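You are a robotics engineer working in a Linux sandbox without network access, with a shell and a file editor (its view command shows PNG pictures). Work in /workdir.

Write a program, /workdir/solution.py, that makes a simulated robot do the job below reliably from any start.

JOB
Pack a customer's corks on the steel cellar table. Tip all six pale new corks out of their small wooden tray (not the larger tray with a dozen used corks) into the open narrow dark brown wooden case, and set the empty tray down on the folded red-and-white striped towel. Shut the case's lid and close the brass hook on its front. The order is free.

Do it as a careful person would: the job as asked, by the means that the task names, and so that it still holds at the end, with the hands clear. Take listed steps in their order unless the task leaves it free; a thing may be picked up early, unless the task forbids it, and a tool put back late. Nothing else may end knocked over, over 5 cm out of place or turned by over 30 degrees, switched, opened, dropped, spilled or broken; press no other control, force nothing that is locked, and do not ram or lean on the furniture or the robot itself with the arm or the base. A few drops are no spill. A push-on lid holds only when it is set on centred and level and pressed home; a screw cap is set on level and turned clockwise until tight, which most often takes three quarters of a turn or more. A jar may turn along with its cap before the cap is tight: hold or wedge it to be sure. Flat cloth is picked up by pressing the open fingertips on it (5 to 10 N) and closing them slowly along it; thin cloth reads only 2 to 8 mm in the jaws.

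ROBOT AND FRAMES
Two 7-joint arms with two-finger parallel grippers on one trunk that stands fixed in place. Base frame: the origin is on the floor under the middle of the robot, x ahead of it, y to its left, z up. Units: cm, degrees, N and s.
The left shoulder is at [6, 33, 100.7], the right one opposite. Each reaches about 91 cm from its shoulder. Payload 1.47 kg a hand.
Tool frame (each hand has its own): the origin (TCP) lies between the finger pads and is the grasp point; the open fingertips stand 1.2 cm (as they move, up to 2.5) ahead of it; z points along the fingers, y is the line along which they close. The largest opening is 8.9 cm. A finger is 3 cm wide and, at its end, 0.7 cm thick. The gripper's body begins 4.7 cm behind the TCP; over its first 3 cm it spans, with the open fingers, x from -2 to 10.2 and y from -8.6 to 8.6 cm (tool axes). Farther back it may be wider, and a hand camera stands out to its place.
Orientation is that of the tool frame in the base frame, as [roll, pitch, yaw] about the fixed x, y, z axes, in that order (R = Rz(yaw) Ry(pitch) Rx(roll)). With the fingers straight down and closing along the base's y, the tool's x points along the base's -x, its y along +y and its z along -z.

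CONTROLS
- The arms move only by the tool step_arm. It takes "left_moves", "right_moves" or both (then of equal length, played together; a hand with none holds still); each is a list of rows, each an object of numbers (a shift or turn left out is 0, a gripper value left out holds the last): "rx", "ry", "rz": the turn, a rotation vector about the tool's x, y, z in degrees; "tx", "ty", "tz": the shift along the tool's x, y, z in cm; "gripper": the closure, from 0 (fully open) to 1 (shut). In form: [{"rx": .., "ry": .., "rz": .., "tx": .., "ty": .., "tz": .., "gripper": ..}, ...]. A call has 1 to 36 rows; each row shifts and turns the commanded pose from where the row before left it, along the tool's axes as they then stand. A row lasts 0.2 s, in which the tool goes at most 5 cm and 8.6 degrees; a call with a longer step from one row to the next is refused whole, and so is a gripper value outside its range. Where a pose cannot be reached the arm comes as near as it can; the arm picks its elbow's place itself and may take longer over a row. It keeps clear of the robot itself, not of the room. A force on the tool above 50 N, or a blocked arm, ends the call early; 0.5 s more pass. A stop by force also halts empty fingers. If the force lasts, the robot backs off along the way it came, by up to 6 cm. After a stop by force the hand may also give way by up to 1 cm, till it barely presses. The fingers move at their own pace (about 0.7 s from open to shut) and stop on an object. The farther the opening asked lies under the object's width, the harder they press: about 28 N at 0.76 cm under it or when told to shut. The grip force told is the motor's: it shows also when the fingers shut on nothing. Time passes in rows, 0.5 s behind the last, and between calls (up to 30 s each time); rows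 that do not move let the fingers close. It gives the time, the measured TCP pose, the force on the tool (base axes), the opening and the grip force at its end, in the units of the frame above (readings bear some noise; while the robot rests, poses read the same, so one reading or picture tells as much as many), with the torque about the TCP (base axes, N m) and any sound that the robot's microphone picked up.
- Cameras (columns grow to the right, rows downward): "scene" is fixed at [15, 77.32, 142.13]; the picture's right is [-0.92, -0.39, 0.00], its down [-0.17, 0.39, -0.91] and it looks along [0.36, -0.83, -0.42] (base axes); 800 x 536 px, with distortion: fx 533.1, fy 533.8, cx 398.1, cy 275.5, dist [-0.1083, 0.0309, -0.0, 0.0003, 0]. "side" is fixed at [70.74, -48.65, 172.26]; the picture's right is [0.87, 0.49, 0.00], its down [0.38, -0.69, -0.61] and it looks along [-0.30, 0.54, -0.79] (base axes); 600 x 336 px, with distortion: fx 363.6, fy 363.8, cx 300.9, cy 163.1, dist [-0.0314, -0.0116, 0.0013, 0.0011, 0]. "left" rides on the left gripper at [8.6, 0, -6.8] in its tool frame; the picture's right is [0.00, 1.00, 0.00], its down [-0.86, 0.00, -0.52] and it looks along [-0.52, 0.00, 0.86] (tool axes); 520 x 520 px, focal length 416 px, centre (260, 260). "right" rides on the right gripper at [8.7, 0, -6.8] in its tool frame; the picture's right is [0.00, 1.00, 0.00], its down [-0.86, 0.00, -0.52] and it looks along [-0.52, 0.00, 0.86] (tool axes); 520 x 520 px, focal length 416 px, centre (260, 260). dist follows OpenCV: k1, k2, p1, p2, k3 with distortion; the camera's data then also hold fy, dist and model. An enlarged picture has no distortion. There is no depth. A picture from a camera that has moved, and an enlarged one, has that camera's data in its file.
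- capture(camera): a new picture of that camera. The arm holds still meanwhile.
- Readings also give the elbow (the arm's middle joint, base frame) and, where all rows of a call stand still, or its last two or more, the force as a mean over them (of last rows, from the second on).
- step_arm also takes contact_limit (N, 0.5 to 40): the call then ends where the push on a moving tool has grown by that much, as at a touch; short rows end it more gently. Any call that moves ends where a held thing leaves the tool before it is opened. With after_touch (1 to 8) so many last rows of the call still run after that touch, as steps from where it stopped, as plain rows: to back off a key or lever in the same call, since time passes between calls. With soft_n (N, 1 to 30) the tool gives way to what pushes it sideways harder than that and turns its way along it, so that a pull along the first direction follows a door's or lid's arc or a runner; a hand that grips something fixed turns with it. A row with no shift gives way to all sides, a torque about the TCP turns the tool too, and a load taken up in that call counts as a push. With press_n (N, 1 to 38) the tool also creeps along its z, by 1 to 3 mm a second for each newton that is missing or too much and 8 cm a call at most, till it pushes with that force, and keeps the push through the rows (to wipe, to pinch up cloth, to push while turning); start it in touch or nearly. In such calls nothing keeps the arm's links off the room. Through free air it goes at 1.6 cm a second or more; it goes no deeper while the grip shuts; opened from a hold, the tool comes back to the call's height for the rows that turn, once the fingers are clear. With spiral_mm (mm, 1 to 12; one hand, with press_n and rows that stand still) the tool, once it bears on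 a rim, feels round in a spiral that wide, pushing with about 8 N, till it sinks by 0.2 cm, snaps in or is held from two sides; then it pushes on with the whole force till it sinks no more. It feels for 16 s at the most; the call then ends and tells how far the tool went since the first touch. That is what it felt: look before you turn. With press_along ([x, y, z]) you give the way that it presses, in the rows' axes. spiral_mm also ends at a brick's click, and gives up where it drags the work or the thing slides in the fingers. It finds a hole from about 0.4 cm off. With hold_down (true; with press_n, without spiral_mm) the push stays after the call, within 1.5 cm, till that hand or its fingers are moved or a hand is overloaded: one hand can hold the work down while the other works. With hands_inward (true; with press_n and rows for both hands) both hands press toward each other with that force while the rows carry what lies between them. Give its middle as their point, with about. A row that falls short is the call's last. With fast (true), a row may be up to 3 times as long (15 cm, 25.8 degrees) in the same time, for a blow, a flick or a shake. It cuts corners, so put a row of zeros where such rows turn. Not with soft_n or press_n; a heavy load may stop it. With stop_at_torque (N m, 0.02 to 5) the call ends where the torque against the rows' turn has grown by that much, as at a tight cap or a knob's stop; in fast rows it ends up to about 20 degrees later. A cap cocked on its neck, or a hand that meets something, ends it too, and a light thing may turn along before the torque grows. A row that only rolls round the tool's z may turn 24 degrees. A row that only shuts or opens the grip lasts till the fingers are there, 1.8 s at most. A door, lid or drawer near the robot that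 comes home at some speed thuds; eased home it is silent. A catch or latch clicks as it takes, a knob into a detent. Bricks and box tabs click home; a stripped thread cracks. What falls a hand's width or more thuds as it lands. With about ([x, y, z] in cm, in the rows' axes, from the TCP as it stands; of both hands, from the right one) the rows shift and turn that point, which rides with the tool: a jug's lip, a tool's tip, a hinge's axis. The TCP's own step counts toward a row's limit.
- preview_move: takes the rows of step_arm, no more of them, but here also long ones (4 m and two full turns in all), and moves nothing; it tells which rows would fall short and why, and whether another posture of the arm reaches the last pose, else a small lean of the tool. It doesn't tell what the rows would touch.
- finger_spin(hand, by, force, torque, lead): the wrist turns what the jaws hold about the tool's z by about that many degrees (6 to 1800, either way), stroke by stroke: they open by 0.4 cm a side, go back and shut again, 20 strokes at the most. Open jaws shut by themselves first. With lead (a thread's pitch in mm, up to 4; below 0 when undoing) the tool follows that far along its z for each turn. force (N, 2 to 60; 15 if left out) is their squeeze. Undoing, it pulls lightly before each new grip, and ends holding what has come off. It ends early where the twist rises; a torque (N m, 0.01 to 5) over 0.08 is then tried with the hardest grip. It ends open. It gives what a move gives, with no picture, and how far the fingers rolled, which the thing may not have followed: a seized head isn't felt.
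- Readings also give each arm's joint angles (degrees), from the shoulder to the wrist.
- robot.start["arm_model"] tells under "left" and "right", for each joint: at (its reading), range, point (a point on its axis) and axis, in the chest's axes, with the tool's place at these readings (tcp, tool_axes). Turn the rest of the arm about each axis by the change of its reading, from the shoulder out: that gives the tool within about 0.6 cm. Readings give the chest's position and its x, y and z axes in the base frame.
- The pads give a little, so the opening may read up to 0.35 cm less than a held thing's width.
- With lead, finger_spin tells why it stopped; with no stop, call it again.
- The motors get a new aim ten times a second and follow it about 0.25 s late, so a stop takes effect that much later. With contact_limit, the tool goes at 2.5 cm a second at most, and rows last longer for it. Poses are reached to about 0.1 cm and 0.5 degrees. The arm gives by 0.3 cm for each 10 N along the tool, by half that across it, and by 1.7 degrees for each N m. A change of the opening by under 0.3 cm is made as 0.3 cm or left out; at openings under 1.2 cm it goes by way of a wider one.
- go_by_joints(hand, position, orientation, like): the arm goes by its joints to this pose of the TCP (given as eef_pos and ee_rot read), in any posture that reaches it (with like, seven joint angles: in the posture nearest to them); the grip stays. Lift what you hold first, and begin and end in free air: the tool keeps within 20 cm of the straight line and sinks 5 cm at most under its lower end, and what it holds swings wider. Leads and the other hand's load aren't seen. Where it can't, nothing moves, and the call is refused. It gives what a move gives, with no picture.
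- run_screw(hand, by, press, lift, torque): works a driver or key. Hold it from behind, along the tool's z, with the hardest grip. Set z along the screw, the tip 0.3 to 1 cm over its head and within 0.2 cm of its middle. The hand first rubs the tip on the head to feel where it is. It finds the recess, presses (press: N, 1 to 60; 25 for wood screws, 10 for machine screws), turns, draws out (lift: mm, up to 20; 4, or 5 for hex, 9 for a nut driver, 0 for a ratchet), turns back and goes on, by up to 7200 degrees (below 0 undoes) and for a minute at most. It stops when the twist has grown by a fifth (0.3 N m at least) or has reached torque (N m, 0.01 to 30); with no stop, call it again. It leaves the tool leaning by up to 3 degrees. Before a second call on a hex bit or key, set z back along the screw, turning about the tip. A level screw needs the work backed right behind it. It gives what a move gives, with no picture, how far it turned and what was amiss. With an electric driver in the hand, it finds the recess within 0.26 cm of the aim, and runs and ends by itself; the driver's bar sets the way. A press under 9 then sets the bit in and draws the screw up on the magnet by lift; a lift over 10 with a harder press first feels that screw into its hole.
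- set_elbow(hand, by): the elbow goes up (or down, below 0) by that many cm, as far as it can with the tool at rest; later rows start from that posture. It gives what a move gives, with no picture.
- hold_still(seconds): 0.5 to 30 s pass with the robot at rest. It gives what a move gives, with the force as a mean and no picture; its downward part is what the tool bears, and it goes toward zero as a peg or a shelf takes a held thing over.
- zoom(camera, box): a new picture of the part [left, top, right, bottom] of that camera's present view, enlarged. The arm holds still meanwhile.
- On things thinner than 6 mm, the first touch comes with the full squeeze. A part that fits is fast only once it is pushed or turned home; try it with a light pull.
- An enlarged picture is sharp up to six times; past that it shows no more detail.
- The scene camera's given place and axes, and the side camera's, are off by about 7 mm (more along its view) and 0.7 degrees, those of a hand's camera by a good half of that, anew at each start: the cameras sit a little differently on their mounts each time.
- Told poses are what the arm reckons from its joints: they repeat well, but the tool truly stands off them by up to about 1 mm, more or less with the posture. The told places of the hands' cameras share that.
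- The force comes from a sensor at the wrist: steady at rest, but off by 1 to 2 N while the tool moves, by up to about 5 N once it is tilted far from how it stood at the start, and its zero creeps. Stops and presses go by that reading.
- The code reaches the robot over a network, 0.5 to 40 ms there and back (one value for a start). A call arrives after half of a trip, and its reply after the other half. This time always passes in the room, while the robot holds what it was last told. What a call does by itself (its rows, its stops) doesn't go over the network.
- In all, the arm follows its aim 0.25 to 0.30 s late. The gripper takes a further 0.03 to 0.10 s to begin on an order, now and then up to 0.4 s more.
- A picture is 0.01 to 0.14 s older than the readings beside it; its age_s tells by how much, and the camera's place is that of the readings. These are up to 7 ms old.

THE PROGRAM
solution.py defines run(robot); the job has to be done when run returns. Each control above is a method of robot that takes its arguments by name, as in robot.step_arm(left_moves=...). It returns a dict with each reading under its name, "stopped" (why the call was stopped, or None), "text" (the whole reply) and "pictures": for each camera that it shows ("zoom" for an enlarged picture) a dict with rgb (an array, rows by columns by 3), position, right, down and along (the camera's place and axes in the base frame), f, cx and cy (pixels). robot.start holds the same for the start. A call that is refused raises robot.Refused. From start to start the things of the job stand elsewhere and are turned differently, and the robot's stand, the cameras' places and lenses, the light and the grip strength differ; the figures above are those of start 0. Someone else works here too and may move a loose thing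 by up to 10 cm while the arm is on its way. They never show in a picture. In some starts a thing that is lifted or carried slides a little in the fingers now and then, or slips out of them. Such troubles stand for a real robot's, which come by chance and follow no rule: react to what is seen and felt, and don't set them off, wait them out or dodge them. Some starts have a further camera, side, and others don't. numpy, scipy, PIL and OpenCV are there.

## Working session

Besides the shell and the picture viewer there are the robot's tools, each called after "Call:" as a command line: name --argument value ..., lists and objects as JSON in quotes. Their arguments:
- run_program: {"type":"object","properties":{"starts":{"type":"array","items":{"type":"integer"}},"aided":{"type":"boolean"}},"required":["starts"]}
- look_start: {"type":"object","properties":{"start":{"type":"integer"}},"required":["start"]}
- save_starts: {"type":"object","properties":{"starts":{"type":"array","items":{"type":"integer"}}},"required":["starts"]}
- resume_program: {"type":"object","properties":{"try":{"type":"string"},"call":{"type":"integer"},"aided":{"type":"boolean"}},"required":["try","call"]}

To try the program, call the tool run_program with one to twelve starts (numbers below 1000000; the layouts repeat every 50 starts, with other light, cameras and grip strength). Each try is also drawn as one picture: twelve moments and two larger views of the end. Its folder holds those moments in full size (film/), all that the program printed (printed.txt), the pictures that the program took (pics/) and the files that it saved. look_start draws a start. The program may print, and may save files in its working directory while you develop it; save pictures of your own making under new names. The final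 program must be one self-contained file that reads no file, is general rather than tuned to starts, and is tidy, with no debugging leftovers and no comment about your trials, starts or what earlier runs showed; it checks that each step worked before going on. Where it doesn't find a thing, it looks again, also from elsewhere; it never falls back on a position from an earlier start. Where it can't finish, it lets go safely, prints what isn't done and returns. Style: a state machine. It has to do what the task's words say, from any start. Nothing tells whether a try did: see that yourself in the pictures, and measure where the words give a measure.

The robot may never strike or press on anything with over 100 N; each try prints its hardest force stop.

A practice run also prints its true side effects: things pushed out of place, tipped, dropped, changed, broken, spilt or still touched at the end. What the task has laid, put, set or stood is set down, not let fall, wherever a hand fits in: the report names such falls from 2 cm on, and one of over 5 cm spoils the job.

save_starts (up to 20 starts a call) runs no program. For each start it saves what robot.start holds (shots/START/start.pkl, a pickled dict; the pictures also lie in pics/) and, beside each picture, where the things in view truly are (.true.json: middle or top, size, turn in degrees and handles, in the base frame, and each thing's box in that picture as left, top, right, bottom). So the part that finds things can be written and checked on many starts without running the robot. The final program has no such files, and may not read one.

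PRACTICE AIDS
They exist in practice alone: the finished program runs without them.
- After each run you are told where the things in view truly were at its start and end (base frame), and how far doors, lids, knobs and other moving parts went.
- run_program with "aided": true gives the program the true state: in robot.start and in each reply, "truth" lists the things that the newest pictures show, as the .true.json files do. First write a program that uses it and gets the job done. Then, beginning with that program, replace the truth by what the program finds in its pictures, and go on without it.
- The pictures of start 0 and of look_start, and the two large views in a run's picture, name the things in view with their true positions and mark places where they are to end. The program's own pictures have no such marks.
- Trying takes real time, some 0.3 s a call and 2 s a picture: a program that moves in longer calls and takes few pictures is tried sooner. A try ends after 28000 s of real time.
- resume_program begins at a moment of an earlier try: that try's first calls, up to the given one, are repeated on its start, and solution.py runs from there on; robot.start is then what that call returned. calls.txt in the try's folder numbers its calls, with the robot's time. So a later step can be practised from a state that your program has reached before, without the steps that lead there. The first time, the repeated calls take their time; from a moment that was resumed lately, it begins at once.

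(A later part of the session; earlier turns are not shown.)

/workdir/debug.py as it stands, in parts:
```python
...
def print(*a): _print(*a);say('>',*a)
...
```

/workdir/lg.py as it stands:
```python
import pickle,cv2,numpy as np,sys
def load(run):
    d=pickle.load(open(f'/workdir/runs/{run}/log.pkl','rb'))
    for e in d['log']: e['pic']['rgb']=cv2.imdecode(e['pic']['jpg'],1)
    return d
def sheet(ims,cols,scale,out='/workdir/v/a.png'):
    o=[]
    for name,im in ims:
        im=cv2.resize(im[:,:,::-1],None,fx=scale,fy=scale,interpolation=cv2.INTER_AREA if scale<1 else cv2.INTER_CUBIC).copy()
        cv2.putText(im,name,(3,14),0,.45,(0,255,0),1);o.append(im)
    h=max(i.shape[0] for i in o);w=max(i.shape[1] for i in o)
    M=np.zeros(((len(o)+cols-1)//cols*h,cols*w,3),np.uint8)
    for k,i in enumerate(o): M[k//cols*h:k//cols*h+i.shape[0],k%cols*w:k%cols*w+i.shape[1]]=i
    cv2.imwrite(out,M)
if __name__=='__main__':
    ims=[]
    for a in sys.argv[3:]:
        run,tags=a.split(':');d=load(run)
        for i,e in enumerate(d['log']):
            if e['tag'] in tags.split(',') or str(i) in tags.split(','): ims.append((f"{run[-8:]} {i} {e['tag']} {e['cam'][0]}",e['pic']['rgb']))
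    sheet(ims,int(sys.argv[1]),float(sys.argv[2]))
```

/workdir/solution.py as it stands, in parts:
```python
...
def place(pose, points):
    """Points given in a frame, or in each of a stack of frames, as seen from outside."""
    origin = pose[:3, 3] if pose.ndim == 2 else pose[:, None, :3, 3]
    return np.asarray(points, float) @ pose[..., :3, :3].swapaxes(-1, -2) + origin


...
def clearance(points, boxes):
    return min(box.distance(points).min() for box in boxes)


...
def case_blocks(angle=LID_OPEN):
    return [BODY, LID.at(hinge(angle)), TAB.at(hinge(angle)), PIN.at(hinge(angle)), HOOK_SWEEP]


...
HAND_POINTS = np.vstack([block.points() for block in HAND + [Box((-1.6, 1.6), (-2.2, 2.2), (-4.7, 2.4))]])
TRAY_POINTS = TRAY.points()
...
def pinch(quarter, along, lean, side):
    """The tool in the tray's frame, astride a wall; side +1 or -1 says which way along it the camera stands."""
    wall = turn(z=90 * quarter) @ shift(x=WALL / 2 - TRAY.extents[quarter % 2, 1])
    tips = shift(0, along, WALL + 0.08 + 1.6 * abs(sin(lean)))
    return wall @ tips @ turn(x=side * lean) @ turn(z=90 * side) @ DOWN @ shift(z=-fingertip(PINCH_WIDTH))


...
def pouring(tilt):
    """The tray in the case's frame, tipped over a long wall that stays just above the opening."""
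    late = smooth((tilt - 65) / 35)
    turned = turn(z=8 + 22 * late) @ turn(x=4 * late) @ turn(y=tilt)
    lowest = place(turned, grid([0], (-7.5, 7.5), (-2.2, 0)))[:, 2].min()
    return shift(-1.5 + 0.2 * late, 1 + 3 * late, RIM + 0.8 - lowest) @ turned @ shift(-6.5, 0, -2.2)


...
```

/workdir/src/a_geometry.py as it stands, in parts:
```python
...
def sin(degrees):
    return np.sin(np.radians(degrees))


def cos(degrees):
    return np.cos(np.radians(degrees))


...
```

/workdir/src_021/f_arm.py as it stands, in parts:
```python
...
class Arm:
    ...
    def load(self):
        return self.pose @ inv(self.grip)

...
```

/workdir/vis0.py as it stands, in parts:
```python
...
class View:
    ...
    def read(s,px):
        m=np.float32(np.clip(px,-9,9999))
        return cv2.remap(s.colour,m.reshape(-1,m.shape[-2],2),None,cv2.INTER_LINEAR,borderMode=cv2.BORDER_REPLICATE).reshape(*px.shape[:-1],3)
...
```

Call:
run_program --starts '[62,66,67,68,71,73,74,76,79,100]' --aided true

```text
start 62: the program ran to its end; ended at 163 s after 82 calls; force stops 0; side effects: none; picture: runs/024_start62/film.png
truly, at the start (base frame, cm): cork tray middle [63.5, -19.0, 89.1], turned 180.0 degrees; presentation case middle [63.5, 3.0, 91.7], turned -90.0 degrees; new cork middle [68.0, -16.2, 90.8], turned 130.0 degrees; new cork middle [63.5, -16.2, 90.8], turned -177.0 degrees; new cork middle [59.0, -16.2, 90.8], turned -124.0 degrees; new cork middle [68.0, -21.8, 90.8], turned 165.0 degrees; new cork middle [63.5, -21.8, 90.8], turned -99.0 degrees; new cork middle [59.0, -21.8, 90.8], turned 35.0 degrees; folded tea towel middle [63.5, 25.0, 88.8], turned 90.0 degrees; sommelier case lid middle [71.5, 2.9, 100.9], turned to 105.0 degrees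 (shut 0.0, open 105.0); sommelier case hook middle [57.0, 4.6, 92.6], turned to 70.0 degrees (shut 0.0, open 70.0)
truly, at the end (base frame, cm): cork tray middle [63.4, 25.3, 90.8], turned -90.0 degrees; presentation case middle [63.6, 2.4, 91.7], turned -88.0 degrees; new cork middle [61.8, 11.9, 89.9], turned 60.0 degrees; new cork middle [63.8, 9.5, 91.7], turned -57.0 degrees; new cork middle [65.0, -0.6, 92.1], turned -83.0 degrees; new cork middle [65.7, 9.2, 89.8], turned -54.0 degrees; new cork middle [65.5, 3.4, 89.8], turned 95.0 degrees; new cork middle [65.9, -0.5, 89.8], turned 102.0 degrees; folded tea towel middle [63.5, 25.0, 88.8], turned 90.0 degrees; sommelier case lid middle [63.5, 2.3, 96.3], turned to -0.0 degrees (shut 0.0, open 105.0); sommelier case hook middle [57.0, 2.7, 94.1], turned to 0.0 degrees (shut 0.0, open 70.0)
truly, parts that move: sommelier case lid turns from 0 (shut) to 105 (open) degrees: 105 at the start, -0 to 105 on the way, -0 at the end; sommelier case hook turns from 0 (shut) to 70 (open) degrees: 70 at the start, -0 to 70 on the way, 0 at the end; cork mill front roller turns from 0 (shut) to 360 (open) degrees: 0 at the start, 0 to 0 on the way, 0 at the end; cork mill drawer slides from 0 (shut) to 120 (open) mm: 0 at the start, 0 to 0 on the way, 0 at the end; cork mill rear roller turns from 0 (shut) to 360 (open) degrees: 0 at the start, 0 to 0 on the way, 0 at the end; cork mill crank turns from 0 (shut) to 360 (open) degrees: 0 at the start, 0 to 0 on the way, 0 at the end; haze meter power switch turns from 0 (shut) to 70 (open) degrees: 0 at the start, 0 to 0 on the way, 0 at the end
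Done: tip the corks into the case
Done: set the tray down on the towel
Done: shut the lid
Done: close the hook

start 66: the program ran to its end; ended at 154 s after 82 calls; force stops 0; side effects: none; picture: runs/024_start66/film.png
truly, at the start (base frame, cm): cork tray middle [57.7, -23.5, 89.1], turned -89.0 degrees; presentation case middle [64.0, -0.2, 91.7], turned -90.0 degrees; new cork middle [54.8, -19.1, 90.8], turned -139.0 degrees; new cork middle [54.9, -23.6, 90.8], turned -86.0 degrees; new cork middle [55.0, -28.1, 90.8], turned -33.0 degrees; new cork middle [60.4, -18.9, 90.8], turned -104.0 degrees; new cork middle [60.5, -23.4, 90.8], turned -7.0 degrees; new cork middle [60.6, -27.9, 90.8], turned 126.0 degrees; folded tea towel middle [57.3, 25.9, 88.8], turned 134.0 degrees; sommelier case lid middle [72.0, -0.3, 100.9], turned to 105.0 degrees (shut 0.0, open 105.0); sommelier case hook middle [57.5, 1.4, 92.6], turned to 70.0 degrees (shut 0.0, open 70.0)
truly, at the end (base frame, cm): cork tray middle [56.5, 26.0, 90.8], turned -90.0 degrees; presentation case middle [64.0, -0.4, 91.7], turned -89.0 degrees; new cork middle [64.3, 7.8, 90.6], turned -43.0 degrees; new cork middle [65.9, 5.9, 89.8], turned -57.0 degrees; new cork middle [60.9, 4.3, 90.9], turned -86.0 degrees; new cork middle [66.5, 10.2, 89.8], turned 91.0 degrees; new cork middle [66.5, 2.7, 89.8], turned 97.0 degrees; new cork middle [66.6, -1.0, 89.9], turned 145.0 degrees; folded tea towel middle [57.3, 25.9, 88.8], turned 134.0 degrees; sommelier case lid middle [64.0, -0.5, 96.3], turned to -0.0 degrees (shut 0.0, open 105.0); sommelier case hook middle [57.5, 0.0, 94.1], turned to 0.0 degrees (shut 0.0, open 70.0)
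truly, parts that move: sommelier case lid turns from 0 (shut) to 105 (open) degrees: 105 at the start, -0 to 105 on the way, -0 at the end; sommelier case hook turns from 0 (shut) to 70 (open) degrees: 70 at the start, -0 to 70 on the way, 0 at the end; cork mill drawer slides from 0 (shut) to 120 (open) mm: 0 at the start, 0 to 0 on the way, 0 at the end; cork mill front roller turns from 0 (shut) to 360 (open) degrees: 0 at the start, 0 to 0 on the way, 0 at the end; cork mill rear roller turns from 0 (shut) to 360 (open) degrees: 0 at the start, 0 to 0 on the way, 0 at the end
Done: tip the corks into the case
Done: set the tray down on the towel
Done: shut the lid
Done: close the hook

start 67: the program ran to its end; ended at 159 s after 83 calls; force stops 0; side effects: none; picture: runs/024_start67/film.png
truly, at the start (base frame, cm): cork tray middle [57.7, -22.7, 89.1], turned -72.0 degrees; presentation case middle [45.3, 3.0, 91.7], turned -90.0 degrees; new cork middle [53.7, -19.3, 90.8], turned -122.0 degrees; new cork middle [55.0, -23.5, 90.8], turned -70.0 degrees; new cork middle [56.4, -27.8, 90.8], turned -17.0 degrees; new cork middle [59.0, -17.6, 90.8], turned -87.0 degrees; new cork middle [60.4, -21.9, 90.8], turned 9.0 degrees; new cork middle [61.7, -26.1, 90.8], turned 142.0 degrees; folded tea towel middle [45.3, 25.0, 88.8], turned 90.0 degrees; sommelier case lid middle [53.3, 2.9, 100.9], turned to 105.0 degrees (shut 0.0, open 105.0); sommelier case hook middle [38.8, 4.6, 92.6], turned to 70.0 degrees (shut 0.0, open 70.0); measuring jug middle [41.8, -38.0, 95.2], turned -90.0 degrees
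truly, at the end (base frame, cm): cork tray middle [45.3, 25.1, 90.8], turned -90.0 degrees; presentation case middle [45.3, 2.7, 91.7], turned -89.0 degrees; new cork middle [46.9, 9.6, 89.8], turned -62.0 degrees; new cork middle [47.6, 7.4, 90.8], turned -89.0 degrees; new cork middle [48.6, -4.3, 89.8], turned 9.0 degrees; new cork middle [44.7, 12.5, 89.9], turned 69.0 degrees; new cork middle [47.5, 5.1, 89.8], turned 75.0 degrees; new cork middle [47.4, 2.5, 89.8], turned -106.0 degrees; folded tea towel middle [45.3, 25.0, 88.8], turned 90.0 degrees; sommelier case lid middle [45.3, 2.6, 96.3], turned to -0.0 degrees (shut 0.0, open 105.0); sommelier case hook middle [38.8, 3.0, 94.1], turned to 0.0 degrees (shut 0.0, open 70.0); used cork middle [71.8, 21.0, 90.8], turned -22.0 degrees
truly, parts that move: sommelier case lid turns from 0 (shut) to 105 (open) degrees: 105 at the start, -0 to 105 on the way, -0 at the end; sommelier case hook turns from 0 (shut) to 70 (open) degrees: 70 at the start, -0 to 70 on the way, 0 at the end; cork mill drawer slides from 0 (shut) to 120 (open) mm: 0 at the start, 0 to 0 on the way, 0 at the end; cork mill crank turns from 0 (shut) to 360 (open) degrees: 0 at the start, 0 to 0 on the way, 0 at the end; cork mill rear roller turns from 0 (shut) to 360 (open) degrees: 0 at the start, 0 to 0 on the way, 0 at the end
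Done: tip the corks into the case
Done: set the tray down on the towel
Done: shut the lid
Done: close the hook

start 68: the program ran to its end; ended at 161 s after 82 calls; force stops 0; side effects: none; picture: runs/024_start68/film.png
truly, at the start (base frame, cm): cork tray middle [46.5, -24.0, 89.1], turned -180.0 degrees; presentation case middle [46.5, -2.0, 91.7], turned -90.0 degrees; new cork middle [51.0, -21.2, 90.8], turned 130.0 degrees; new cork middle [46.5, -21.2, 90.8], turned -177.0 degrees; new cork middle [42.0, -21.2, 90.8], turned -124.0 degrees; new cork middle [51.0, -26.8, 90.8], turned 165.0 degrees; new cork middle [46.5, -26.8, 90.8], turned -99.0 degrees; new cork middle [42.0, -26.8, 90.8], turned 35.0 degrees; folded tea towel middle [48.1, 22.3, 88.8], turned -3.0 degrees; sommelier case lid middle [54.5, -2.0, 100.9], turned to 105.0 degrees (shut 0.0, open 105.0); sommelier case hook middle [40.0, -0.4, 92.6], turned to 70.0 degrees (shut 0.0, open 70.0); measuring jug middle [43.0, -42.9, 95.2], turned -90.0 degrees
truly, at the end (base frame, cm): cork tray middle [47.5, 22.5, 90.8], turned -90.0 degrees; presentation case middle [46.6, -2.4, 91.7], turned -89.0 degrees; new cork middle [48.4, 6.6, 90.9], turned -19.0 degrees; new cork middle [47.1, 4.6, 90.9], turned -135.0 degrees; new cork middle [49.3, 3.6, 91.1], turned 35.0 degrees; new cork middle [48.2, 1.6, 89.8], turned 84.0 degrees; new cork middle [44.3, -0.9, 89.8], turned -116.0 degrees; new cork middle [48.6, -1.7, 90.9], turned 56.0 degrees; folded tea towel middle [48.1, 22.3, 88.8], turned -3.0 degrees; sommelier case lid middle [46.5, -2.5, 96.3], turned to -0.0 degrees (shut 0.0, open 105.0); sommelier case hook middle [40.0, -2.1, 94.1], turned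 to 0.0 degrees (shut 0.0, open 70.0); used cork middle [73.0, 16.0, 90.8], turned -22.0 degrees; used cork middle [73.0, 10.0, 90.8], turned -171.0 degrees; used cork middle [79.0, 16.0, 90.8], turned -12.0 degrees
truly, parts that move: sommelier case lid turns from 0 (shut) to 105 (open) degrees: 105 at the start, -0 to 105 on the way, -0 at the end; sommelier case hook turns from 0 (shut) to 70 (open) degrees: 70 at the start, -0 to 70 on the way, 0 at the end; cork mill front roller turns from 0 (shut) to 360 (open) degrees: 0 at the start, 0 to 0 on the way, 0 at the end; cork mill drawer slides from 0 (shut) to 120 (open) mm: 0 at the start, 0 to 0 on the way, 0 at the end; cork mill rear roller turns from 0 (shut) to 360 (open) degrees: 0 at the start, 0 to 0 on the way, 0 at the end; haze meter power switch turns from 0 (shut) to 70 (open) degrees: 0 at the start, 0 to 0 on the way, 0 at the end
Done: tip the corks into the case
Done: set the tray down on the towel
Done: shut the lid
Done: close the hook

start 71: the program ran to its end; ended at 156 s after 81 calls; force stops 0; side effects: none; picture: runs/024_start71/film.png
truly, at the start (base frame, cm): cork tray middle [55.2, -29.8, 89.1], turned 11.0 degrees; presentation case middle [57.9, -7.0, 91.7], turned -90.0 degrees; new cork middle [51.3, -33.4, 90.8], turned -39.0 degrees; new cork middle [55.7, -32.5, 90.8], turned 13.0 degrees; new cork middle [60.2, -31.7, 90.8], turned 67.0 degrees; new cork middle [50.3, -27.9, 90.8], turned -4.0 degrees; new cork middle [54.7, -27.0, 90.8], turned 92.0 degrees; new cork middle [59.1, -26.2, 90.8], turned -135.0 degrees; folded tea towel middle [57.9, 15.0, 88.8], turned 90.0 degrees; sommelier case lid middle [65.9, -7.0, 100.9], turned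 to 105.0 degrees (shut 0.0, open 105.0); sommelier case hook middle [51.4, -5.4, 92.6], turned to 70.0 degrees (shut 0.0, open 70.0)
truly, at the end (base frame, cm): cork tray middle [57.3, 15.9, 90.8], turned 90.0 degrees; presentation case middle [58.0, -7.7, 91.7], turned -88.0 degrees; new cork middle [61.4, -8.5, 90.9], turned 143.0 degrees; new cork middle [60.1, -6.1, 89.8], turned -88.0 degrees; new cork middle [57.5, 1.8, 89.8], turned 101.0 degrees; new cork middle [58.7, -14.8, 89.8], turned -168.0 degrees; new cork middle [61.0, 1.8, 89.9], turned -171.0 degrees; new cork middle [61.5, 6.1, 89.6], turned 93.0 degrees; folded tea towel middle [57.9, 15.0, 88.8], turned 90.0 degrees; sommelier case lid middle [57.9, -7.7, 96.3], turned to -0.0 degrees (shut 0.0, open 105.0); sommelier case hook middle [51.5, -7.4, 94.1], turned to 0.0 degrees (shut 0.0, open 70.0)
truly, parts that move: sommelier case lid turns from 0 (shut) to 105 (open) degrees: 105 at the start, -0 to 105 on the way, -0 at the end; sommelier case hook turns from 0 (shut) to 70 (open) degrees: 70 at the start, -0 to 70 on the way, 0 at the end; cork mill front roller turns from 0 (shut) to 360 (open) degrees: 0 at the start, 0 to 0 on the way, 0 at the end; cork mill drawer slides from 0 (shut) to 120 (open) mm: 0 at the start, 0 to 0 on the way, 0 at the end; cork mill rear roller turns from 0 (shut) to 360 (open) degrees: 0 at the start, 0 to 0 on the way, 0 at the end; cork mill crank turns from 0 (shut) to 360 (open) degrees: 0 at the start, 0 to 0 on the way, 0 at the end
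Done: tip the corks into the case
Done: set the tray down on the towel
Done: shut the lid
Done: close the hook

start 73: the program ran to its end; ended at 158 s after 82 calls; force stops 0; side effects: none; picture: runs/024_start73/film.png
truly, at the start (base frame, cm): cork tray middle [55.5, -19.0, 89.1], turned -9.0 degrees; presentation case middle [49.8, 3.0, 91.7], turned -90.0 degrees; new cork middle [50.6, -21.1, 90.8], turned -59.0 degrees; new cork middle [55.1, -21.7, 90.8], turned -6.0 degrees; new cork middle [59.5, -22.4, 90.8], turned 47.0 degrees; new cork middle [51.5, -15.5, 90.8], turned -24.0 degrees; new cork middle [55.9, -16.2, 90.8], turned 73.0 degrees; new cork middle [60.4, -16.9, 90.8], turned -154.0 degrees; folded tea towel middle [56.8, 27.2, 88.8], turned 63.0 degrees; sommelier case lid middle [57.8, 3.0, 100.9], turned to 105.0 degrees (shut 0.0, open 105.0); sommelier case hook middle [43.3, 4.6, 92.6], turned to 70.0 degrees (shut 0.0, open 70.0)
truly, at the end (base frame, cm): cork tray middle [55.8, 27.2, 90.8], turned 90.0 degrees; presentation case middle [49.9, 2.5, 91.7], turned -88.0 degrees; new cork middle [52.8, 3.3, 90.9], turned 159.0 degrees; new cork middle [51.8, -2.4, 89.8], turned 83.0 degrees; new cork middle [49.3, 8.4, 90.9], turned 31.0 degrees; new cork middle [52.0, 12.6, 89.8], turned -76.0 degrees; new cork middle [52.5, 10.7, 91.2], turned -94.0 degrees; new cork middle [50.3, 6.0, 89.8], turned -50.0 degrees; folded tea towel middle [56.8, 27.2, 88.8], turned 63.0 degrees; sommelier case lid middle [49.8, 2.5, 96.3], turned to -0.0 degrees (shut 0.0, open 105.0); sommelier case hook middle [43.4, 2.8, 94.1], turned to 0.0 degrees (shut 0.0, open 70.0); used cork middle [76.3, 21.0, 90.8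], turned -22.0 degrees; used cork middle [76.3, 15.0, 90.8], turned -171.0 degrees; used cork middle [82.3, 21.0, 90.8], turned -12.0 degrees
truly, parts that move: sommelier case lid turns from 0 (shut) to 105 (open) degrees: 105 at the start, -0 to 105 on the way, -0 at the end; sommelier case hook turns from 0 (shut) to 70 (open) degrees: 70 at the start, -0 to 70 on the way, 0 at the end; cork mill front roller turns from 0 (shut) to 360 (open) degrees: 0 at the start, 0 to 0 on the way, 0 at the end; cork mill drawer slides from 0 (shut) to 120 (open) mm: 0 at the start, 0 to 0 on the way, 0 at the end; cork mill rear roller turns from 0 (shut) to 360 (open) degrees: 0 at the start, 0 to 0 on the way, 0 at the end; cork mill crank turns from 0 (shut) to 360 (open) degrees: 0 at the start, 0 to 0 on the way, 0 at the end
Done: tip the corks into the case
Done: set the tray down on the towel
Done: shut the lid
Done: close the hook

start 74: the program ran to its end; ended at 168 s after 89 calls; force stops 0; side effects: none; picture: runs/024_start74/film.png
truly, at the start (base frame, cm): cork tray middle [42.8, -28.7, 89.1], turned 91.0 degrees; presentation case middle [51.1, -7.0, 91.7], turned -90.0 degrees; new cork middle [45.6, -33.2, 90.8], turned 41.0 degrees; new cork middle [45.6, -28.7, 90.8], turned 93.0 degrees; new cork middle [45.6, -24.2, 90.8], turned 146.0 degrees; new cork middle [40.0, -33.2, 90.8], turned 76.0 degrees; new cork middle [40.0, -28.7, 90.8], turned 172.0 degrees; new cork middle [40.0, -24.2, 90.8], turned -55.0 degrees; folded tea towel middle [51.1, 15.0, 88.8], turned 90.0 degrees; sommelier case lid middle [59.1, -7.1, 100.9], turned to 105.0 degrees (shut 0.0, open 105.0); sommelier case hook middle [44.6, -5.4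, 92.6], turned to 70.0 degrees (shut 0.0, open 70.0)
truly, at the end (base frame, cm): cork tray middle [51.2, 15.4, 90.8], turned 90.0 degrees; presentation case middle [51.1, -7.2, 91.7], turned -89.0 degrees; new cork middle [52.4, -13.4, 89.8], turned -110.0 degrees; new cork middle [52.5, -4.5, 89.8], turned 92.0 degrees; new cork middle [51.4, -1.0, 90.9], turned 62.0 degrees; new cork middle [50.9, -9.4, 89.8], turned 45.0 degrees; new cork middle [51.8, -1.0, 94.2], turned 122.0 degrees; new cork middle [53.8, -1.5, 90.8], turned 177.0 degrees; folded tea towel middle [51.1, 15.0, 88.8], turned 90.0 degrees; sommelier case lid middle [51.0, -7.3, 96.3], turned to -0.0 degrees (shut 0.0, open 105.0); sommelier case hook middle [44.6, -6.8, 94.1], turned to 0.0 degrees (shut 0.0, open 70.0); used cork middle [77.6, 11.0, 90.8], turned -22.0 degrees
truly, parts that move: sommelier case lid turns from 0 (shut) to 105 (open) degrees: 105 at the start, -0 to 105 on the way, -0 at the end; sommelier case hook turns from 0 (shut) to 70 (open) degrees: 70 at the start, -0 to 70 on the way, 0 at the end; cork mill front roller turns from 0 (shut) to 360 (open) degrees: 0 at the start, 0 to 0 on the way, 0 at the end; cork mill drawer slides from 0 (shut) to 120 (open) mm: 0 at the start, 0 to 0 on the way, 0 at the end; cork mill rear roller turns from 0 (shut) to 360 (open) degrees: 0 at the start, 0 to 0 on the way, 0 at the end; cork mill crank turns from 0 (shut) to 360 (open) degrees: 0 at the start, 0 to 0 on the way, 0 at the end
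Done: tip the corks into the case
Done: set the tray down on the towel
Done: shut the lid
Done: close the hook

start 76: the program ran to its end; ended at 148 s after 75 calls; force stops 0; side effects: none; picture: runs/024_start76/film.png
truly, at the start (base frame, cm): cork tray middle [57.8, -23.5, 89.1], turned 0.0 degrees; presentation case middle [66.6, -2.0, 91.7], turned -90.0 degrees; new cork middle [53.3, -26.3, 90.8], turned -50.0 degrees; new cork middle [57.8, -26.3, 90.8], turned 3.0 degrees; new cork middle [62.3, -26.3, 90.8], turned 56.0 degrees; new cork middle [53.3, -20.7, 90.8], turned -15.0 degrees; new cork middle [57.8, -20.7, 90.8], turned 81.0 degrees; new cork middle [62.3, -20.7, 90.8], turned -145.0 degrees; folded tea towel middle [66.6, 20.0, 88.8], turned 90.0 degrees; sommelier case lid middle [74.6, -2.0, 100.9], turned to 105.0 degrees (shut 0.0, open 105.0); sommelier case hook middle [60.1, -0.4, 92.6], turned to 70.0 degrees (shut 0.0, open 70.0)
truly, at the end (base frame, cm): cork tray middle [65.9, 20.8, 90.8], turned 90.0 degrees; presentation case middle [66.6, -2.4, 91.7], turned -89.0 degrees; new cork middle [65.9, -1.9, 89.8], turned 31.0 degrees; new cork middle [68.9, 1.4, 89.8], turned 71.0 degrees; new cork middle [64.9, 5.2, 90.9], turned 46.0 degrees; new cork middle [65.4, -11.8, 89.8], turned -3.0 degrees; new cork middle [69.2, -5.9, 89.8], turned -84.0 degrees; new cork middle [68.2, 8.2, 90.9], turned -132.0 degrees; folded tea towel middle [66.6, 20.0, 88.8], turned 90.0 degrees; sommelier case lid middle [66.6, -2.4, 96.3], turned to -0.0 degrees (shut 0.0, open 105.0); sommelier case hook middle [60.1, -2.0, 94.1], turned to 0.0 degrees (shut 0.0, open 70.0); used cork middle [93.1, 16.0,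 90.8], turned -22.0 degrees
truly, parts that move: sommelier case lid turns from 0 (shut) to 105 (open) degrees: 105 at the start, -0 to 105 on the way, -0 at the end; sommelier case hook turns from 0 (shut) to 70 (open) degrees: 70 at the start, -0 to 70 on the way, 0 at the end; cork mill drawer slides from 0 (shut) to 120 (open) mm: 0 at the start, 0 to 0 on the way, 0 at the end; cork mill front roller turns from 0 (shut) to 360 (open) degrees: 0 at the start, 0 to 0 on the way, 0 at the end; cork mill rear roller turns from 0 (shut) to 360 (open) degrees: 0 at the start, 0 to 0 on the way, 0 at the end; cork mill crank turns from 0 (shut) to 360 (open) degrees: 0 at the start, 0 to 0 on the way, 0 at the end
Done: tip the corks into the case
Done: set the tray down on the towel
Done: shut the lid
Done: close the hook

start 79: the program ran to its end; ended at 144 s after 75 calls; force stops 0; side effects: none; picture: runs/024_start79/film.png
truly, at the start (base frame, cm): cork tray middle [64.7, -20.4, 89.1], turned -170.0 degrees; presentation case middle [65.8, 3.0, 91.7], turned -90.0 degrees; new cork middle [68.6, -16.8, 90.8], turned 140.0 degrees; new cork middle [64.2, -17.6, 90.8], turned -167.0 degrees; new cork middle [59.8, -18.4, 90.8], turned -114.0 degrees; new cork middle [69.6, -22.4, 90.8], turned 175.0 degrees; new cork middle [65.2, -23.2, 90.8], turned -88.0 degrees; new cork middle [60.8, -24.0, 90.8], turned 45.0 degrees; folded tea towel middle [61.5, 27.3, 88.8], turned 107.0 degrees; sommelier case lid middle [73.8, 2.9, 100.9], turned to 105.0 degrees (shut 0.0, open 105.0); sommelier case hook middle [59.3, 4.6, 92.6], turned to 70.0 degrees (shut 0.0, open 70.0); measuring jug middle [62.3, -38.0, 95.2], turned -90.0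 degrees
truly, at the end (base frame, cm): cork tray middle [61.0, 27.6, 90.8], turned -90.0 degrees; presentation case middle [65.8, 2.8, 91.7], turned -89.0 degrees; new cork middle [64.0, 13.4, 90.9], turned -121.0 degrees; new cork middle [67.2, 2.2, 89.8], turned 89.0 degrees; new cork middle [68.1, 7.7, 91.0], turned 158.0 degrees; new cork middle [68.1, 11.1, 89.8], turned 94.0 degrees; new cork middle [67.6, 5.4, 89.8], turned -89.0 degrees; new cork middle [67.0, -0.2, 89.8], turned 88.0 degrees; folded tea towel middle [61.5, 27.3, 88.8], turned 107.0 degrees; sommelier case lid middle [65.7, 2.8, 96.3], turned to -0.0 degrees (shut 0.0, open 105.0); sommelier case hook middle [59.3, 3.3, 94.1], turned to 0.0 degrees (shut 0.0, open 70.0)
truly, parts that move: sommelier case lid turns from 0 (shut) to 105 (open) degrees: 105 at the start, -0 to 105 on the way, -0 at the end; sommelier case hook turns from 0 (shut) to 70 (open) degrees: 70 at the start, -0 to 70 on the way, 0 at the end; cork mill front roller turns from 0 (shut) to 360 (open) degrees: 0 at the start, 0 to 0 on the way, 0 at the end; cork mill drawer slides from 0 (shut) to 120 (open) mm: 0 at the start, 0 to 0 on the way, 0 at the end; cork mill rear roller turns from 0 (shut) to 360 (open) degrees: 0 at the start, 0 to 0 on the way, 0 at the end; cork mill crank turns from 0 (shut) to 360 (open) degrees: 0 at the start, 0 to 0 on the way, 0 at the end
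Done: tip the corks into the case
Done: set the tray down on the towel
Done: shut the lid
Done: close the hook

start 100: the program ran to its end; ended at 148 s after 75 calls; force stops 0; side effects: none; picture: runs/024_start100/film.png
truly, at the start (base frame, cm): cork tray middle [49.1, -19.2, 89.1], turned 6.0 degrees; presentation case middle [54.7, 3.0, 91.7], turned -90.0 degrees; new cork middle [44.9, -22.4, 90.8], turned -44.0 degrees; new cork middle [49.4, -22.0, 90.8], turned 9.0 degrees; new cork middle [53.9, -21.5, 90.8], turned 62.0 degrees; new cork middle [44.3, -16.9, 90.8], turned -9.0 degrees; new cork middle [48.8, -16.4, 90.8], turned 87.0 degrees; new cork middle [53.3, -16.0, 90.8], turned -140.0 degrees; folded tea towel middle [61.2, 27.4, 88.8], turned -89.0 degrees; sommelier case lid middle [62.7, 2.9, 100.9], turned to 105.0 degrees (shut 0.0, open 105.0); sommelier case hook middle [48.2, 4.6, 92.6], turned to 70.0 degrees (shut 0.0, open 70.0); measuring jug middle [51.2, -38.0, 95.2], turned -90.0 degrees
truly, at the end (base frame, cm): cork tray middle [60.8, 27.8, 90.8], turned 90.0 degrees; presentation case middle [54.8, 2.7, 91.7], turned -89.0 degrees; new cork middle [56.5, -2.3, 89.8], turned -91.0 degrees; new cork middle [57.1, 5.0, 89.8], turned 79.0 degrees; new cork middle [52.2, 10.5, 90.9], turned 53.0 degrees; new cork middle [55.3, 3.2, 91.1], turned 55.0 degrees; new cork middle [57.0, 8.8, 89.8], turned -129.0 degrees; new cork middle [57.2, 13.0, 89.8], turned -90.0 degrees; folded tea towel middle [61.2, 27.4, 88.8], turned -89.0 degrees; sommelier case lid middle [54.7, 2.7, 96.3], turned to -0.0 degrees (shut 0.0, open 105.0); sommelier case hook middle [48.2, 3.1, 94.1], turned to 0.0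 degrees (shut 0.0, open 70.0); used cork middle [81.2, 21.0, 90.8], turned -22.0 degrees; used cork middle [81.2, 15.0, 90.8], turned -171.0 degrees; used cork middle [87.2, 21.0, 90.8], turned -12.0 degrees
truly, parts that move: sommelier case lid turns from 0 (shut) to 105 (open) degrees: 105 at the start, -0 to 105 on the way, -0 at the end; sommelier case hook turns from 0 (shut) to 70 (open) degrees: 70 at the start, -0 to 70 on the way, 0 at the end; cork mill drawer slides from 0 (shut) to 120 (open) mm: 0 at the start, 0 to 0 on the way, 0 at the end; cork mill front roller turns from 0 (shut) to 360 (open) degrees: 0 at the start, 0 to 0 on the way, 0 at the end
Done: tip the corks into the case
Done: set the tray down on the towel
Done: shut the lid
Done: close the hook
```

```bash
cd /workdir && python3 rep.py 024 | cut -c1-200; sed -n '/^take/,/^shut/p' runs/024_start71/debug.txt | cut -c1-160; python3 lg.py 4 0.75 024_start71:13,14,15,16,17,18,19,20
```

```text
024_start100 std ['corks 6'] end 147.9 cpu 26
024_start62 calibrate survey pick carry take pour set_down count search shut hook hook end ['corks 4'] end 162.7 cpu 28
   hook #24 r  case MOVED [0.1, -0.6, 0.0] yaw 2 tilt 0 [0.50 0.95]
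024_start66 std+steady ['corks 6'] end 153.7 cpu 27
024_start67 std+steady ['corks 6'] end 158.9 cpu 29
024_start68 calibrate survey pick carry take pour set_down count search shut hook hook end ['corks 5'] end 161.4 cpu 27
   hook #24 r  case MOVED [0.0, -0.4, 0.0] yaw 1 tilt 0 [0.88 0.94]
024_start71 calibrate survey pick carry take pour set_down count search shut hook hook end ['corks 5'] end 156.2 cpu 27
   carry #9 l SLID [0.1, 0.1, -0.9] tilt 2 vs 0 [0.75 0.55] case[-0.1, -0.1, 0.0] [0.66 0.45]
   set_down #14 l SLID [0.2, 0.3, -0.6] tilt 4 vs 0 [0.87 0.35] [0.64 0.47] towel[-0.7, 0.6, 0.0]
   hook #24 r  case MOVED [0.0, -0.7, 0.0] yaw 2 tilt 0 [0.76 0.97]
024_start73 calibrate survey pick carry take pour set_down count search shut hook hook end ['corks 5'] end 158.0 cpu 26
   hook #24 r  case MOVED [0.0, -0.5, 0.0] yaw 2 tilt 0 [0.77 0.98]
024_start74 calibrate survey pick carry steady take pour set_down count search shut hook hook end ['corks 5'] end 168.2 cpu 29
024_start76 std ['corks 6'] end 147.5 cpu 26
   hook #20 r  case MOVED [0.0, -0.4, 0.0] yaw 1 tilt 0 [0.64 0.92]
024_start79 std ['corks 6'] end 144.3 cpu 24
take 49.5
  #10 l [0.54 0.70]
  #11 l [0.68 0.40] tray[-0.0, 0.1, -0.5]
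pour 62.0
  #12 l [0.68 0.35]
  #13 r [0.56 0.79] case[0.2, -0.2, -0.4] [0.69 0.61]
    l 82.0 [0.3, -1.7, -4.5] 0.61 thud 
set_down 87.2
  #14 l SLID [0.2, 0.3, -0.6] tilt 4 vs 0 [0.87 0.35] [0.64 0.47] towel[-0.7, 0.6, 0.0]
    l 95.0 [0.3, -0.3, -1.5] 0.61  stopped in row 8 (left hand): the force on the tool changed by as much
  #15 l [0.75 0.75] tray[-0.1, 0.0, -0.4]
count 98.7
  #16 r [0.49 0.97] [0.48 0.97] case[0.0, -0.3, -0.2] corks 5
search 102.1
  #17 r
  #18 l
  #19 r
  #20 l
shut 118.5
```

View /workdir/v/a.png

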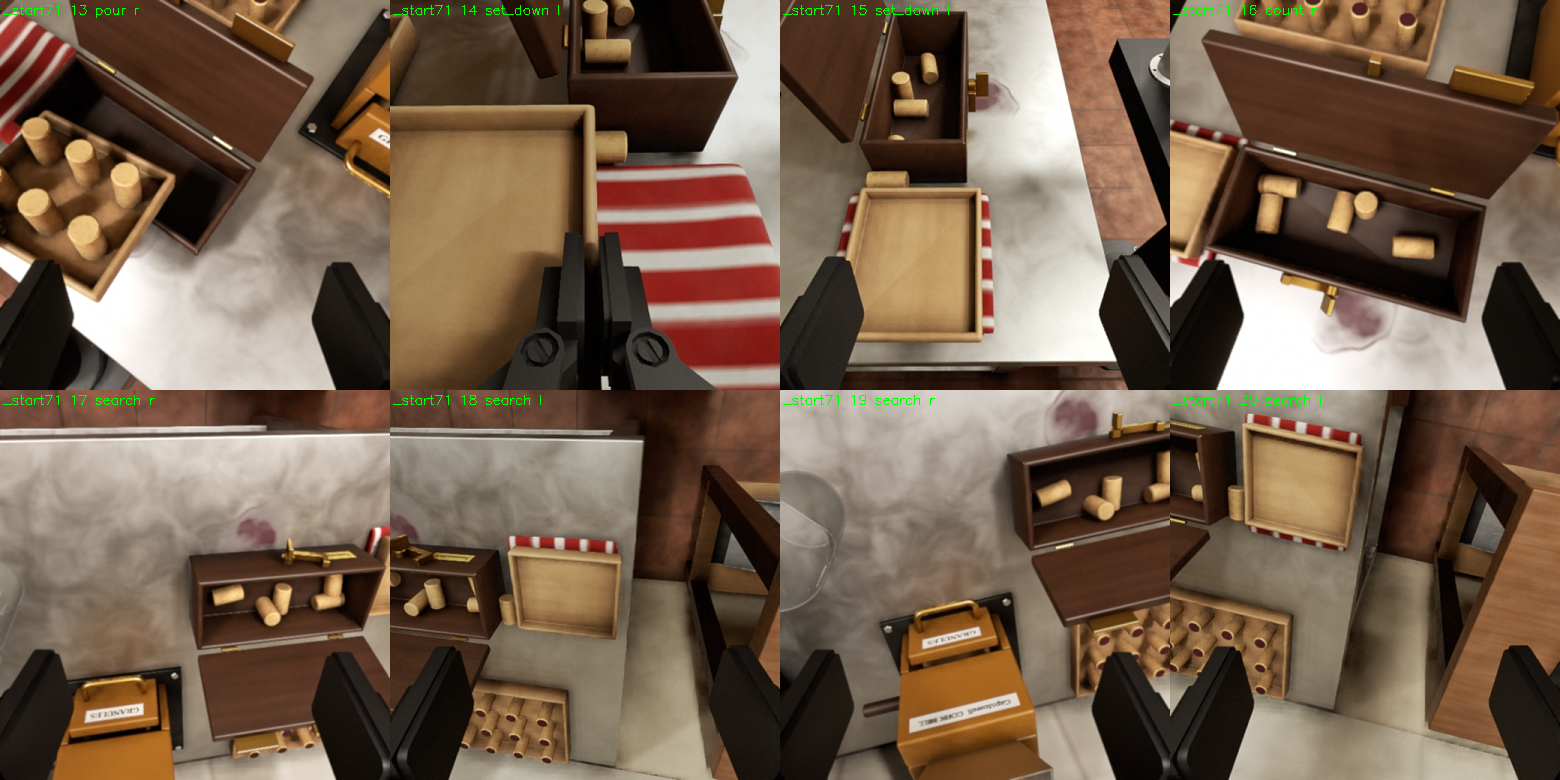

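```bash
cd /workdir && cat > t28.py <<'E'
import glob,pickle,numpy as np,sys,re,os
allY=[];n=0
for f in sorted(glob.glob('runs/%s_*/log.pkl'%(sys.argv[1] if len(sys.argv)>1 else '0*'))):
    try: L=pickle.load(open(f,'rb'))['log']
    except Exception: continue
    txt=open(os.path.dirname(f)+'/debug.txt').read() if os.path.exists(os.path.dirname(f)+'/debug.txt') else ''
    upset='DROP' in txt or 'lost its hold' in txt
    best=None;out=[]
    for e in L:
        if e['tag'] not in('set_down','count','search','gather','shut'): continue
        c=[t for t in e['truth'] if t['name']=='presentation case']
        if not c: continue
        c=c[0];a=np.radians(c['yaw']+90);R=np.array([[np.cos(a),np.sin(a)],[-np.sin(a),np.cos(a)]])
        P=[np.r_[R@(np.array(t['centre'][:2])-c['centre'][:2]),t['centre'][2]-88] for t in e['truth'] if t['name']=='new cork']
        ins=[p for p in P if abs(p[0])<5.3 and abs(p[1])<12.3]
        out+=[tuple(np.round(p).tolist()) for p in P if not(abs(p[0])<5.3 and abs(p[1])<12.3)]
        if e['tag']=='count' and best is None: best=ins
    if best is None: continue
    if not upset: allY+=best;n+=1
    if not upset and(out or len(best)<6): print(f.split('/')[1],len(best),set(out))
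A=np.array(allY);print(n,'pours; Y pct',np.percentile(A[:,1],[0,5,25,50,75,95,100]).round(1),'X',np.percentile(A[:,0],[0,25,50,75,100]).round(1),'z',np.percentile(A[:,2],[50,90,97,100]).round(1))
E
python3 t28.py; ls runs/024_start71/film; sed -n 35,50p runs/024_start71/calls.txt
```

```text
011_start2 0 {(11.0, -30.0, 2.0), (15.0, -25.0, 3.0), (16.0, -29.0, 3.0), (10.0, -20.0, 2.0), (15.0, -22.0, 3.0), (11.0, -24.0, 2.0)}
011_start4 0 {(-7.0, -19.0, 3.0), (-7.0, -24.0, 3.0), (-7.0, -28.0, 3.0), (-2.0, -24.0, 3.0), (-1.0, -19.0, 3.0), (-2.0, -28.0, 3.0)}
024_start71 5 {(4.0, 14.0, 2.0)}
70 pours; Y pct [-10.6  -5.    0.2   4.2   7.7  10.4  10.7] X [-3.6  0.2  1.7  2.4  3.7] z [1.8 3.  4.1 6.6]
00_0s.png
01_12s.png
02_32s.png
03_45s.png
04_60s.png
05_77s.png
06_90s.png
07_102s.png
08_117s.png
09_125s.png
10_141s.png
11_156s.png
35 59.9 s step_arm
36 60.9 s step_arm
37 62.0 s step_arm
38 67.8 s step_arm
39 68.9 s step_arm
40 68.9 s capture
41 70.9 s step_arm
42 71.0 s capture
43 77.1 s step_arm
44 82.0 s step_arm
45 84.8 s step_arm
46 87.2 s step_arm
47 89.1 s step_arm
48 90.4 s step_arm
49 90.4 s capture
50 93.0 s step_arm
```

```bash
cd /workdir && python3 - <<'E'
import cv2,numpy as np
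a=[cv2.imread(f'runs/024_start71/film/{n}.png') for n in('05_77s','06_90s')]
print(a[0].shape);cv2.imwrite('v/a.png',np.hstack(a))
from solution import *
grip=pinch(0,2.05,62,-1)
for tilt in (15,30,45,60,75,90,100,115):
    T=pouring(tilt);H=place(T@grip,HAND_POINTS);P=place(T,TRAY_POINTS)
    print(tilt,'tray-lid',round(clearance(P,case_blocks()[1:4]),1),'hand-case',round(clearance(H,case_blocks()),1),'hand zmin',H[:,2].min().round(1),'tcp',(T@grip)[:3,3].round(1),'z',(T@grip)[:3,2].round(2),'x',(T@grip)[:3,0].round(2),'lip',place(T,[(6.5,-7,2.2),(6.5,7,2.2)]).round(1).tolist())
E
cat t26.py | head -30; cat kin.py | head -40
```

```text
(400, 640, 3)
15 tray-lid 6.7 hand-case 5.8 hand zmin 11.7 tcp [-14.    3.5  14.7] z [ 0.   -0.89 -0.45] x [ 0.29 -0.43  0.85] lip [[-0.5, -5.9, 10.4], [-2.5, 7.9, 10.4]]
30 tray-lid 6.6 hand-case 7.0 hand zmin 13.9 tcp [-12.5   3.7  17.5] z [-0.11 -0.91 -0.41] x [ 0.5  -0.4   0.76] lip [[-0.5, -5.9, 10.2], [-2.5, 7.9, 10.2]]
45 tray-lid 6.6 hand-case 7.6 hand zmin 14.8 tcp [-10.2   4.   19.6] z [-0.21 -0.92 -0.33] x [ 0.68 -0.38  0.62] lip [[-0.5, -5.9, 9.9], [-2.5, 7.9, 9.9]]
60 tray-lid 6.4 hand-case 7.6 hand zmin 15.4 tcp [-7.5  4.4 20.9] z [-0.28 -0.93 -0.23] x [ 0.82 -0.36  0.44] lip [[-0.5, -5.9, 9.4], [-2.5, 7.9, 9.4]]
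75 tray-lid 5.7 hand-case 5.4 hand zmin 15.7 tcp [-4.5  5.1 21.6] z [-0.25 -0.96 -0.13] x [ 0.93 -0.28  0.22] lip [[0.0, -5.2, 8.9], [-3.0, 8.4, 9.1]]
90 tray-lid 3.9 hand-case 2.2 hand zmin 15.8 tcp [-1.9  7.  21.6] z [-0.04 -1.   -0.05] x [ 1.   -0.04 -0.03] lip [[1.7, -2.9, 8.3], [-4.4, 9.7, 9.1]]
100 tray-lid 3.4 hand-case 2.9 hand zmin 14.6 tcp [-0.2  8.5 21.4] z [ 0.04 -1.    0.02] x [ 0.98  0.04 -0.19] lip [[2.2, -2.0, 8.3], [-4.8, 10.0, 9.3]]
115 tray-lid 1.2 hand-case 4.0 hand zmin 11.4 tcp [ 2.5 10.1 20.2] z [ 0.08 -0.99  0.14] x [ 0.91  0.02 -0.4 ] lip [[2.2, -2.0, 8.3], [-4.8, 10.0, 9.3]]
import pickle,glob,sys,numpy as np
s=pickle.load(open('shots/1/start.pkl','rb'))
R={h:np.array(s['arm_model'][h]['range']) for h in('left','right')}
print(R['left'].tolist(),R['right'].tolist())
D={}
for f in sorted(glob.glob(f'runs/{sys.argv[1]}_*/log.pkl')):
    L=pickle.load(open(f,'rb'))['log']
    if len(L)>30: continue
    for e in L:
        for h in R: D.setdefault((e['tag'],h[0]),[]).append(e['read'][h+'_joint angles'])
for k,v in D.items():
    v=np.array(v);r=R['left' if k[1]=='l' else 'right'];print(k,' '.join(f"{a:.0f}..{b:.0f}" for a,b in zip(v.min(0),v.max(0))),'| margin',np.minimum(v.min(0)-r[:,0],r[:,1]-v.max(0)).round().min())
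import numpy as np,pickle
from base import *
class Arm:
    def __init__(s,start,h):
        m=start['arm_model'][h]; s.h=h
        A=np.array(start['chest axes']).T; c=np.array(start['chest position'])
        s.q0=np.array(m['at']); s.lo,s.hi=np.array(m['range']).T
        s.pt=np.array(m['point'])@A.T+c; s.ax=np.array(m['axis'])@A.T
        s.ax/=np.linalg.norm(s.ax,axis=1)[:,None]
        s.tcp=A@m['tcp']+c; s.R=Rot.from_matrix(A@np.array(m['tool_axes']).T).as_matrix()
    def fk(s,q):
        Rs=Rot.from_rotvec(s.ax*np.radians(q-s.q0)[:,None]).as_matrix()
        R=np.eye(3);t=np.zeros(3);P=[];A=[]
        for i in range(7):
            P.append(R@s.pt[i]+t);A.append(R@s.ax[i])
            t=t+R@(s.pt[i]-Rs[i]@s.pt[i]);R=R@Rs[i]
        return R@s.tcp+t,R@s.R,np.array(P),np.array(A)
    def ik(s,p,R,q,it=60):
        q=np.array(q,float)
        for _ in range(it):
            c,Q,P,A=s.fk(q)
            e=np.r_[p-c,20*Rot.from_matrix(R@Q.T).as_rotvec()]
            if np.linalg.norm(e)<0.02:break
            J=np.vstack([np.cross(A,c-P).T,20*A.T])
            dq=np.degrees(J.T@np.linalg.solve(J@J.T+1.0*np.eye(6),e))
            q=np.clip(q+dq*min(1,20/np.abs(dq).max()),s.lo+2,s.hi-2)
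        return q,np.linalg.norm(e)
S0=pickle.load(open('shots/0/start.pkl','rb'))
L=Arm(S0,'left');Rr=Arm(S0,'right')
if __name__=='__main__':
    np.set_printoptions(precision=1,suppress=True,linewidth=150)
    for a in (L,Rr):
        p,R,P,A=a.fk(np.zeros(7)); print(p,R,P,A,sep='\n')
    print(Rr.fk(np.array([-52.7, -46.6, 50.9, 120.5, 38.9, 68.1, -11.3]))[:3])
    exec(open('explore.py').read())
    p,R=look([0,-1,-0.001],[45,-12,123],36)
    rng=np.random.default_rng(0)
    for k in range(25):
        q,e=L.ik(p,R,rng.uniform(L.lo,L.hi)*0.6)
        if e<0.1: print(q,L.fk(q)[2][3])
```

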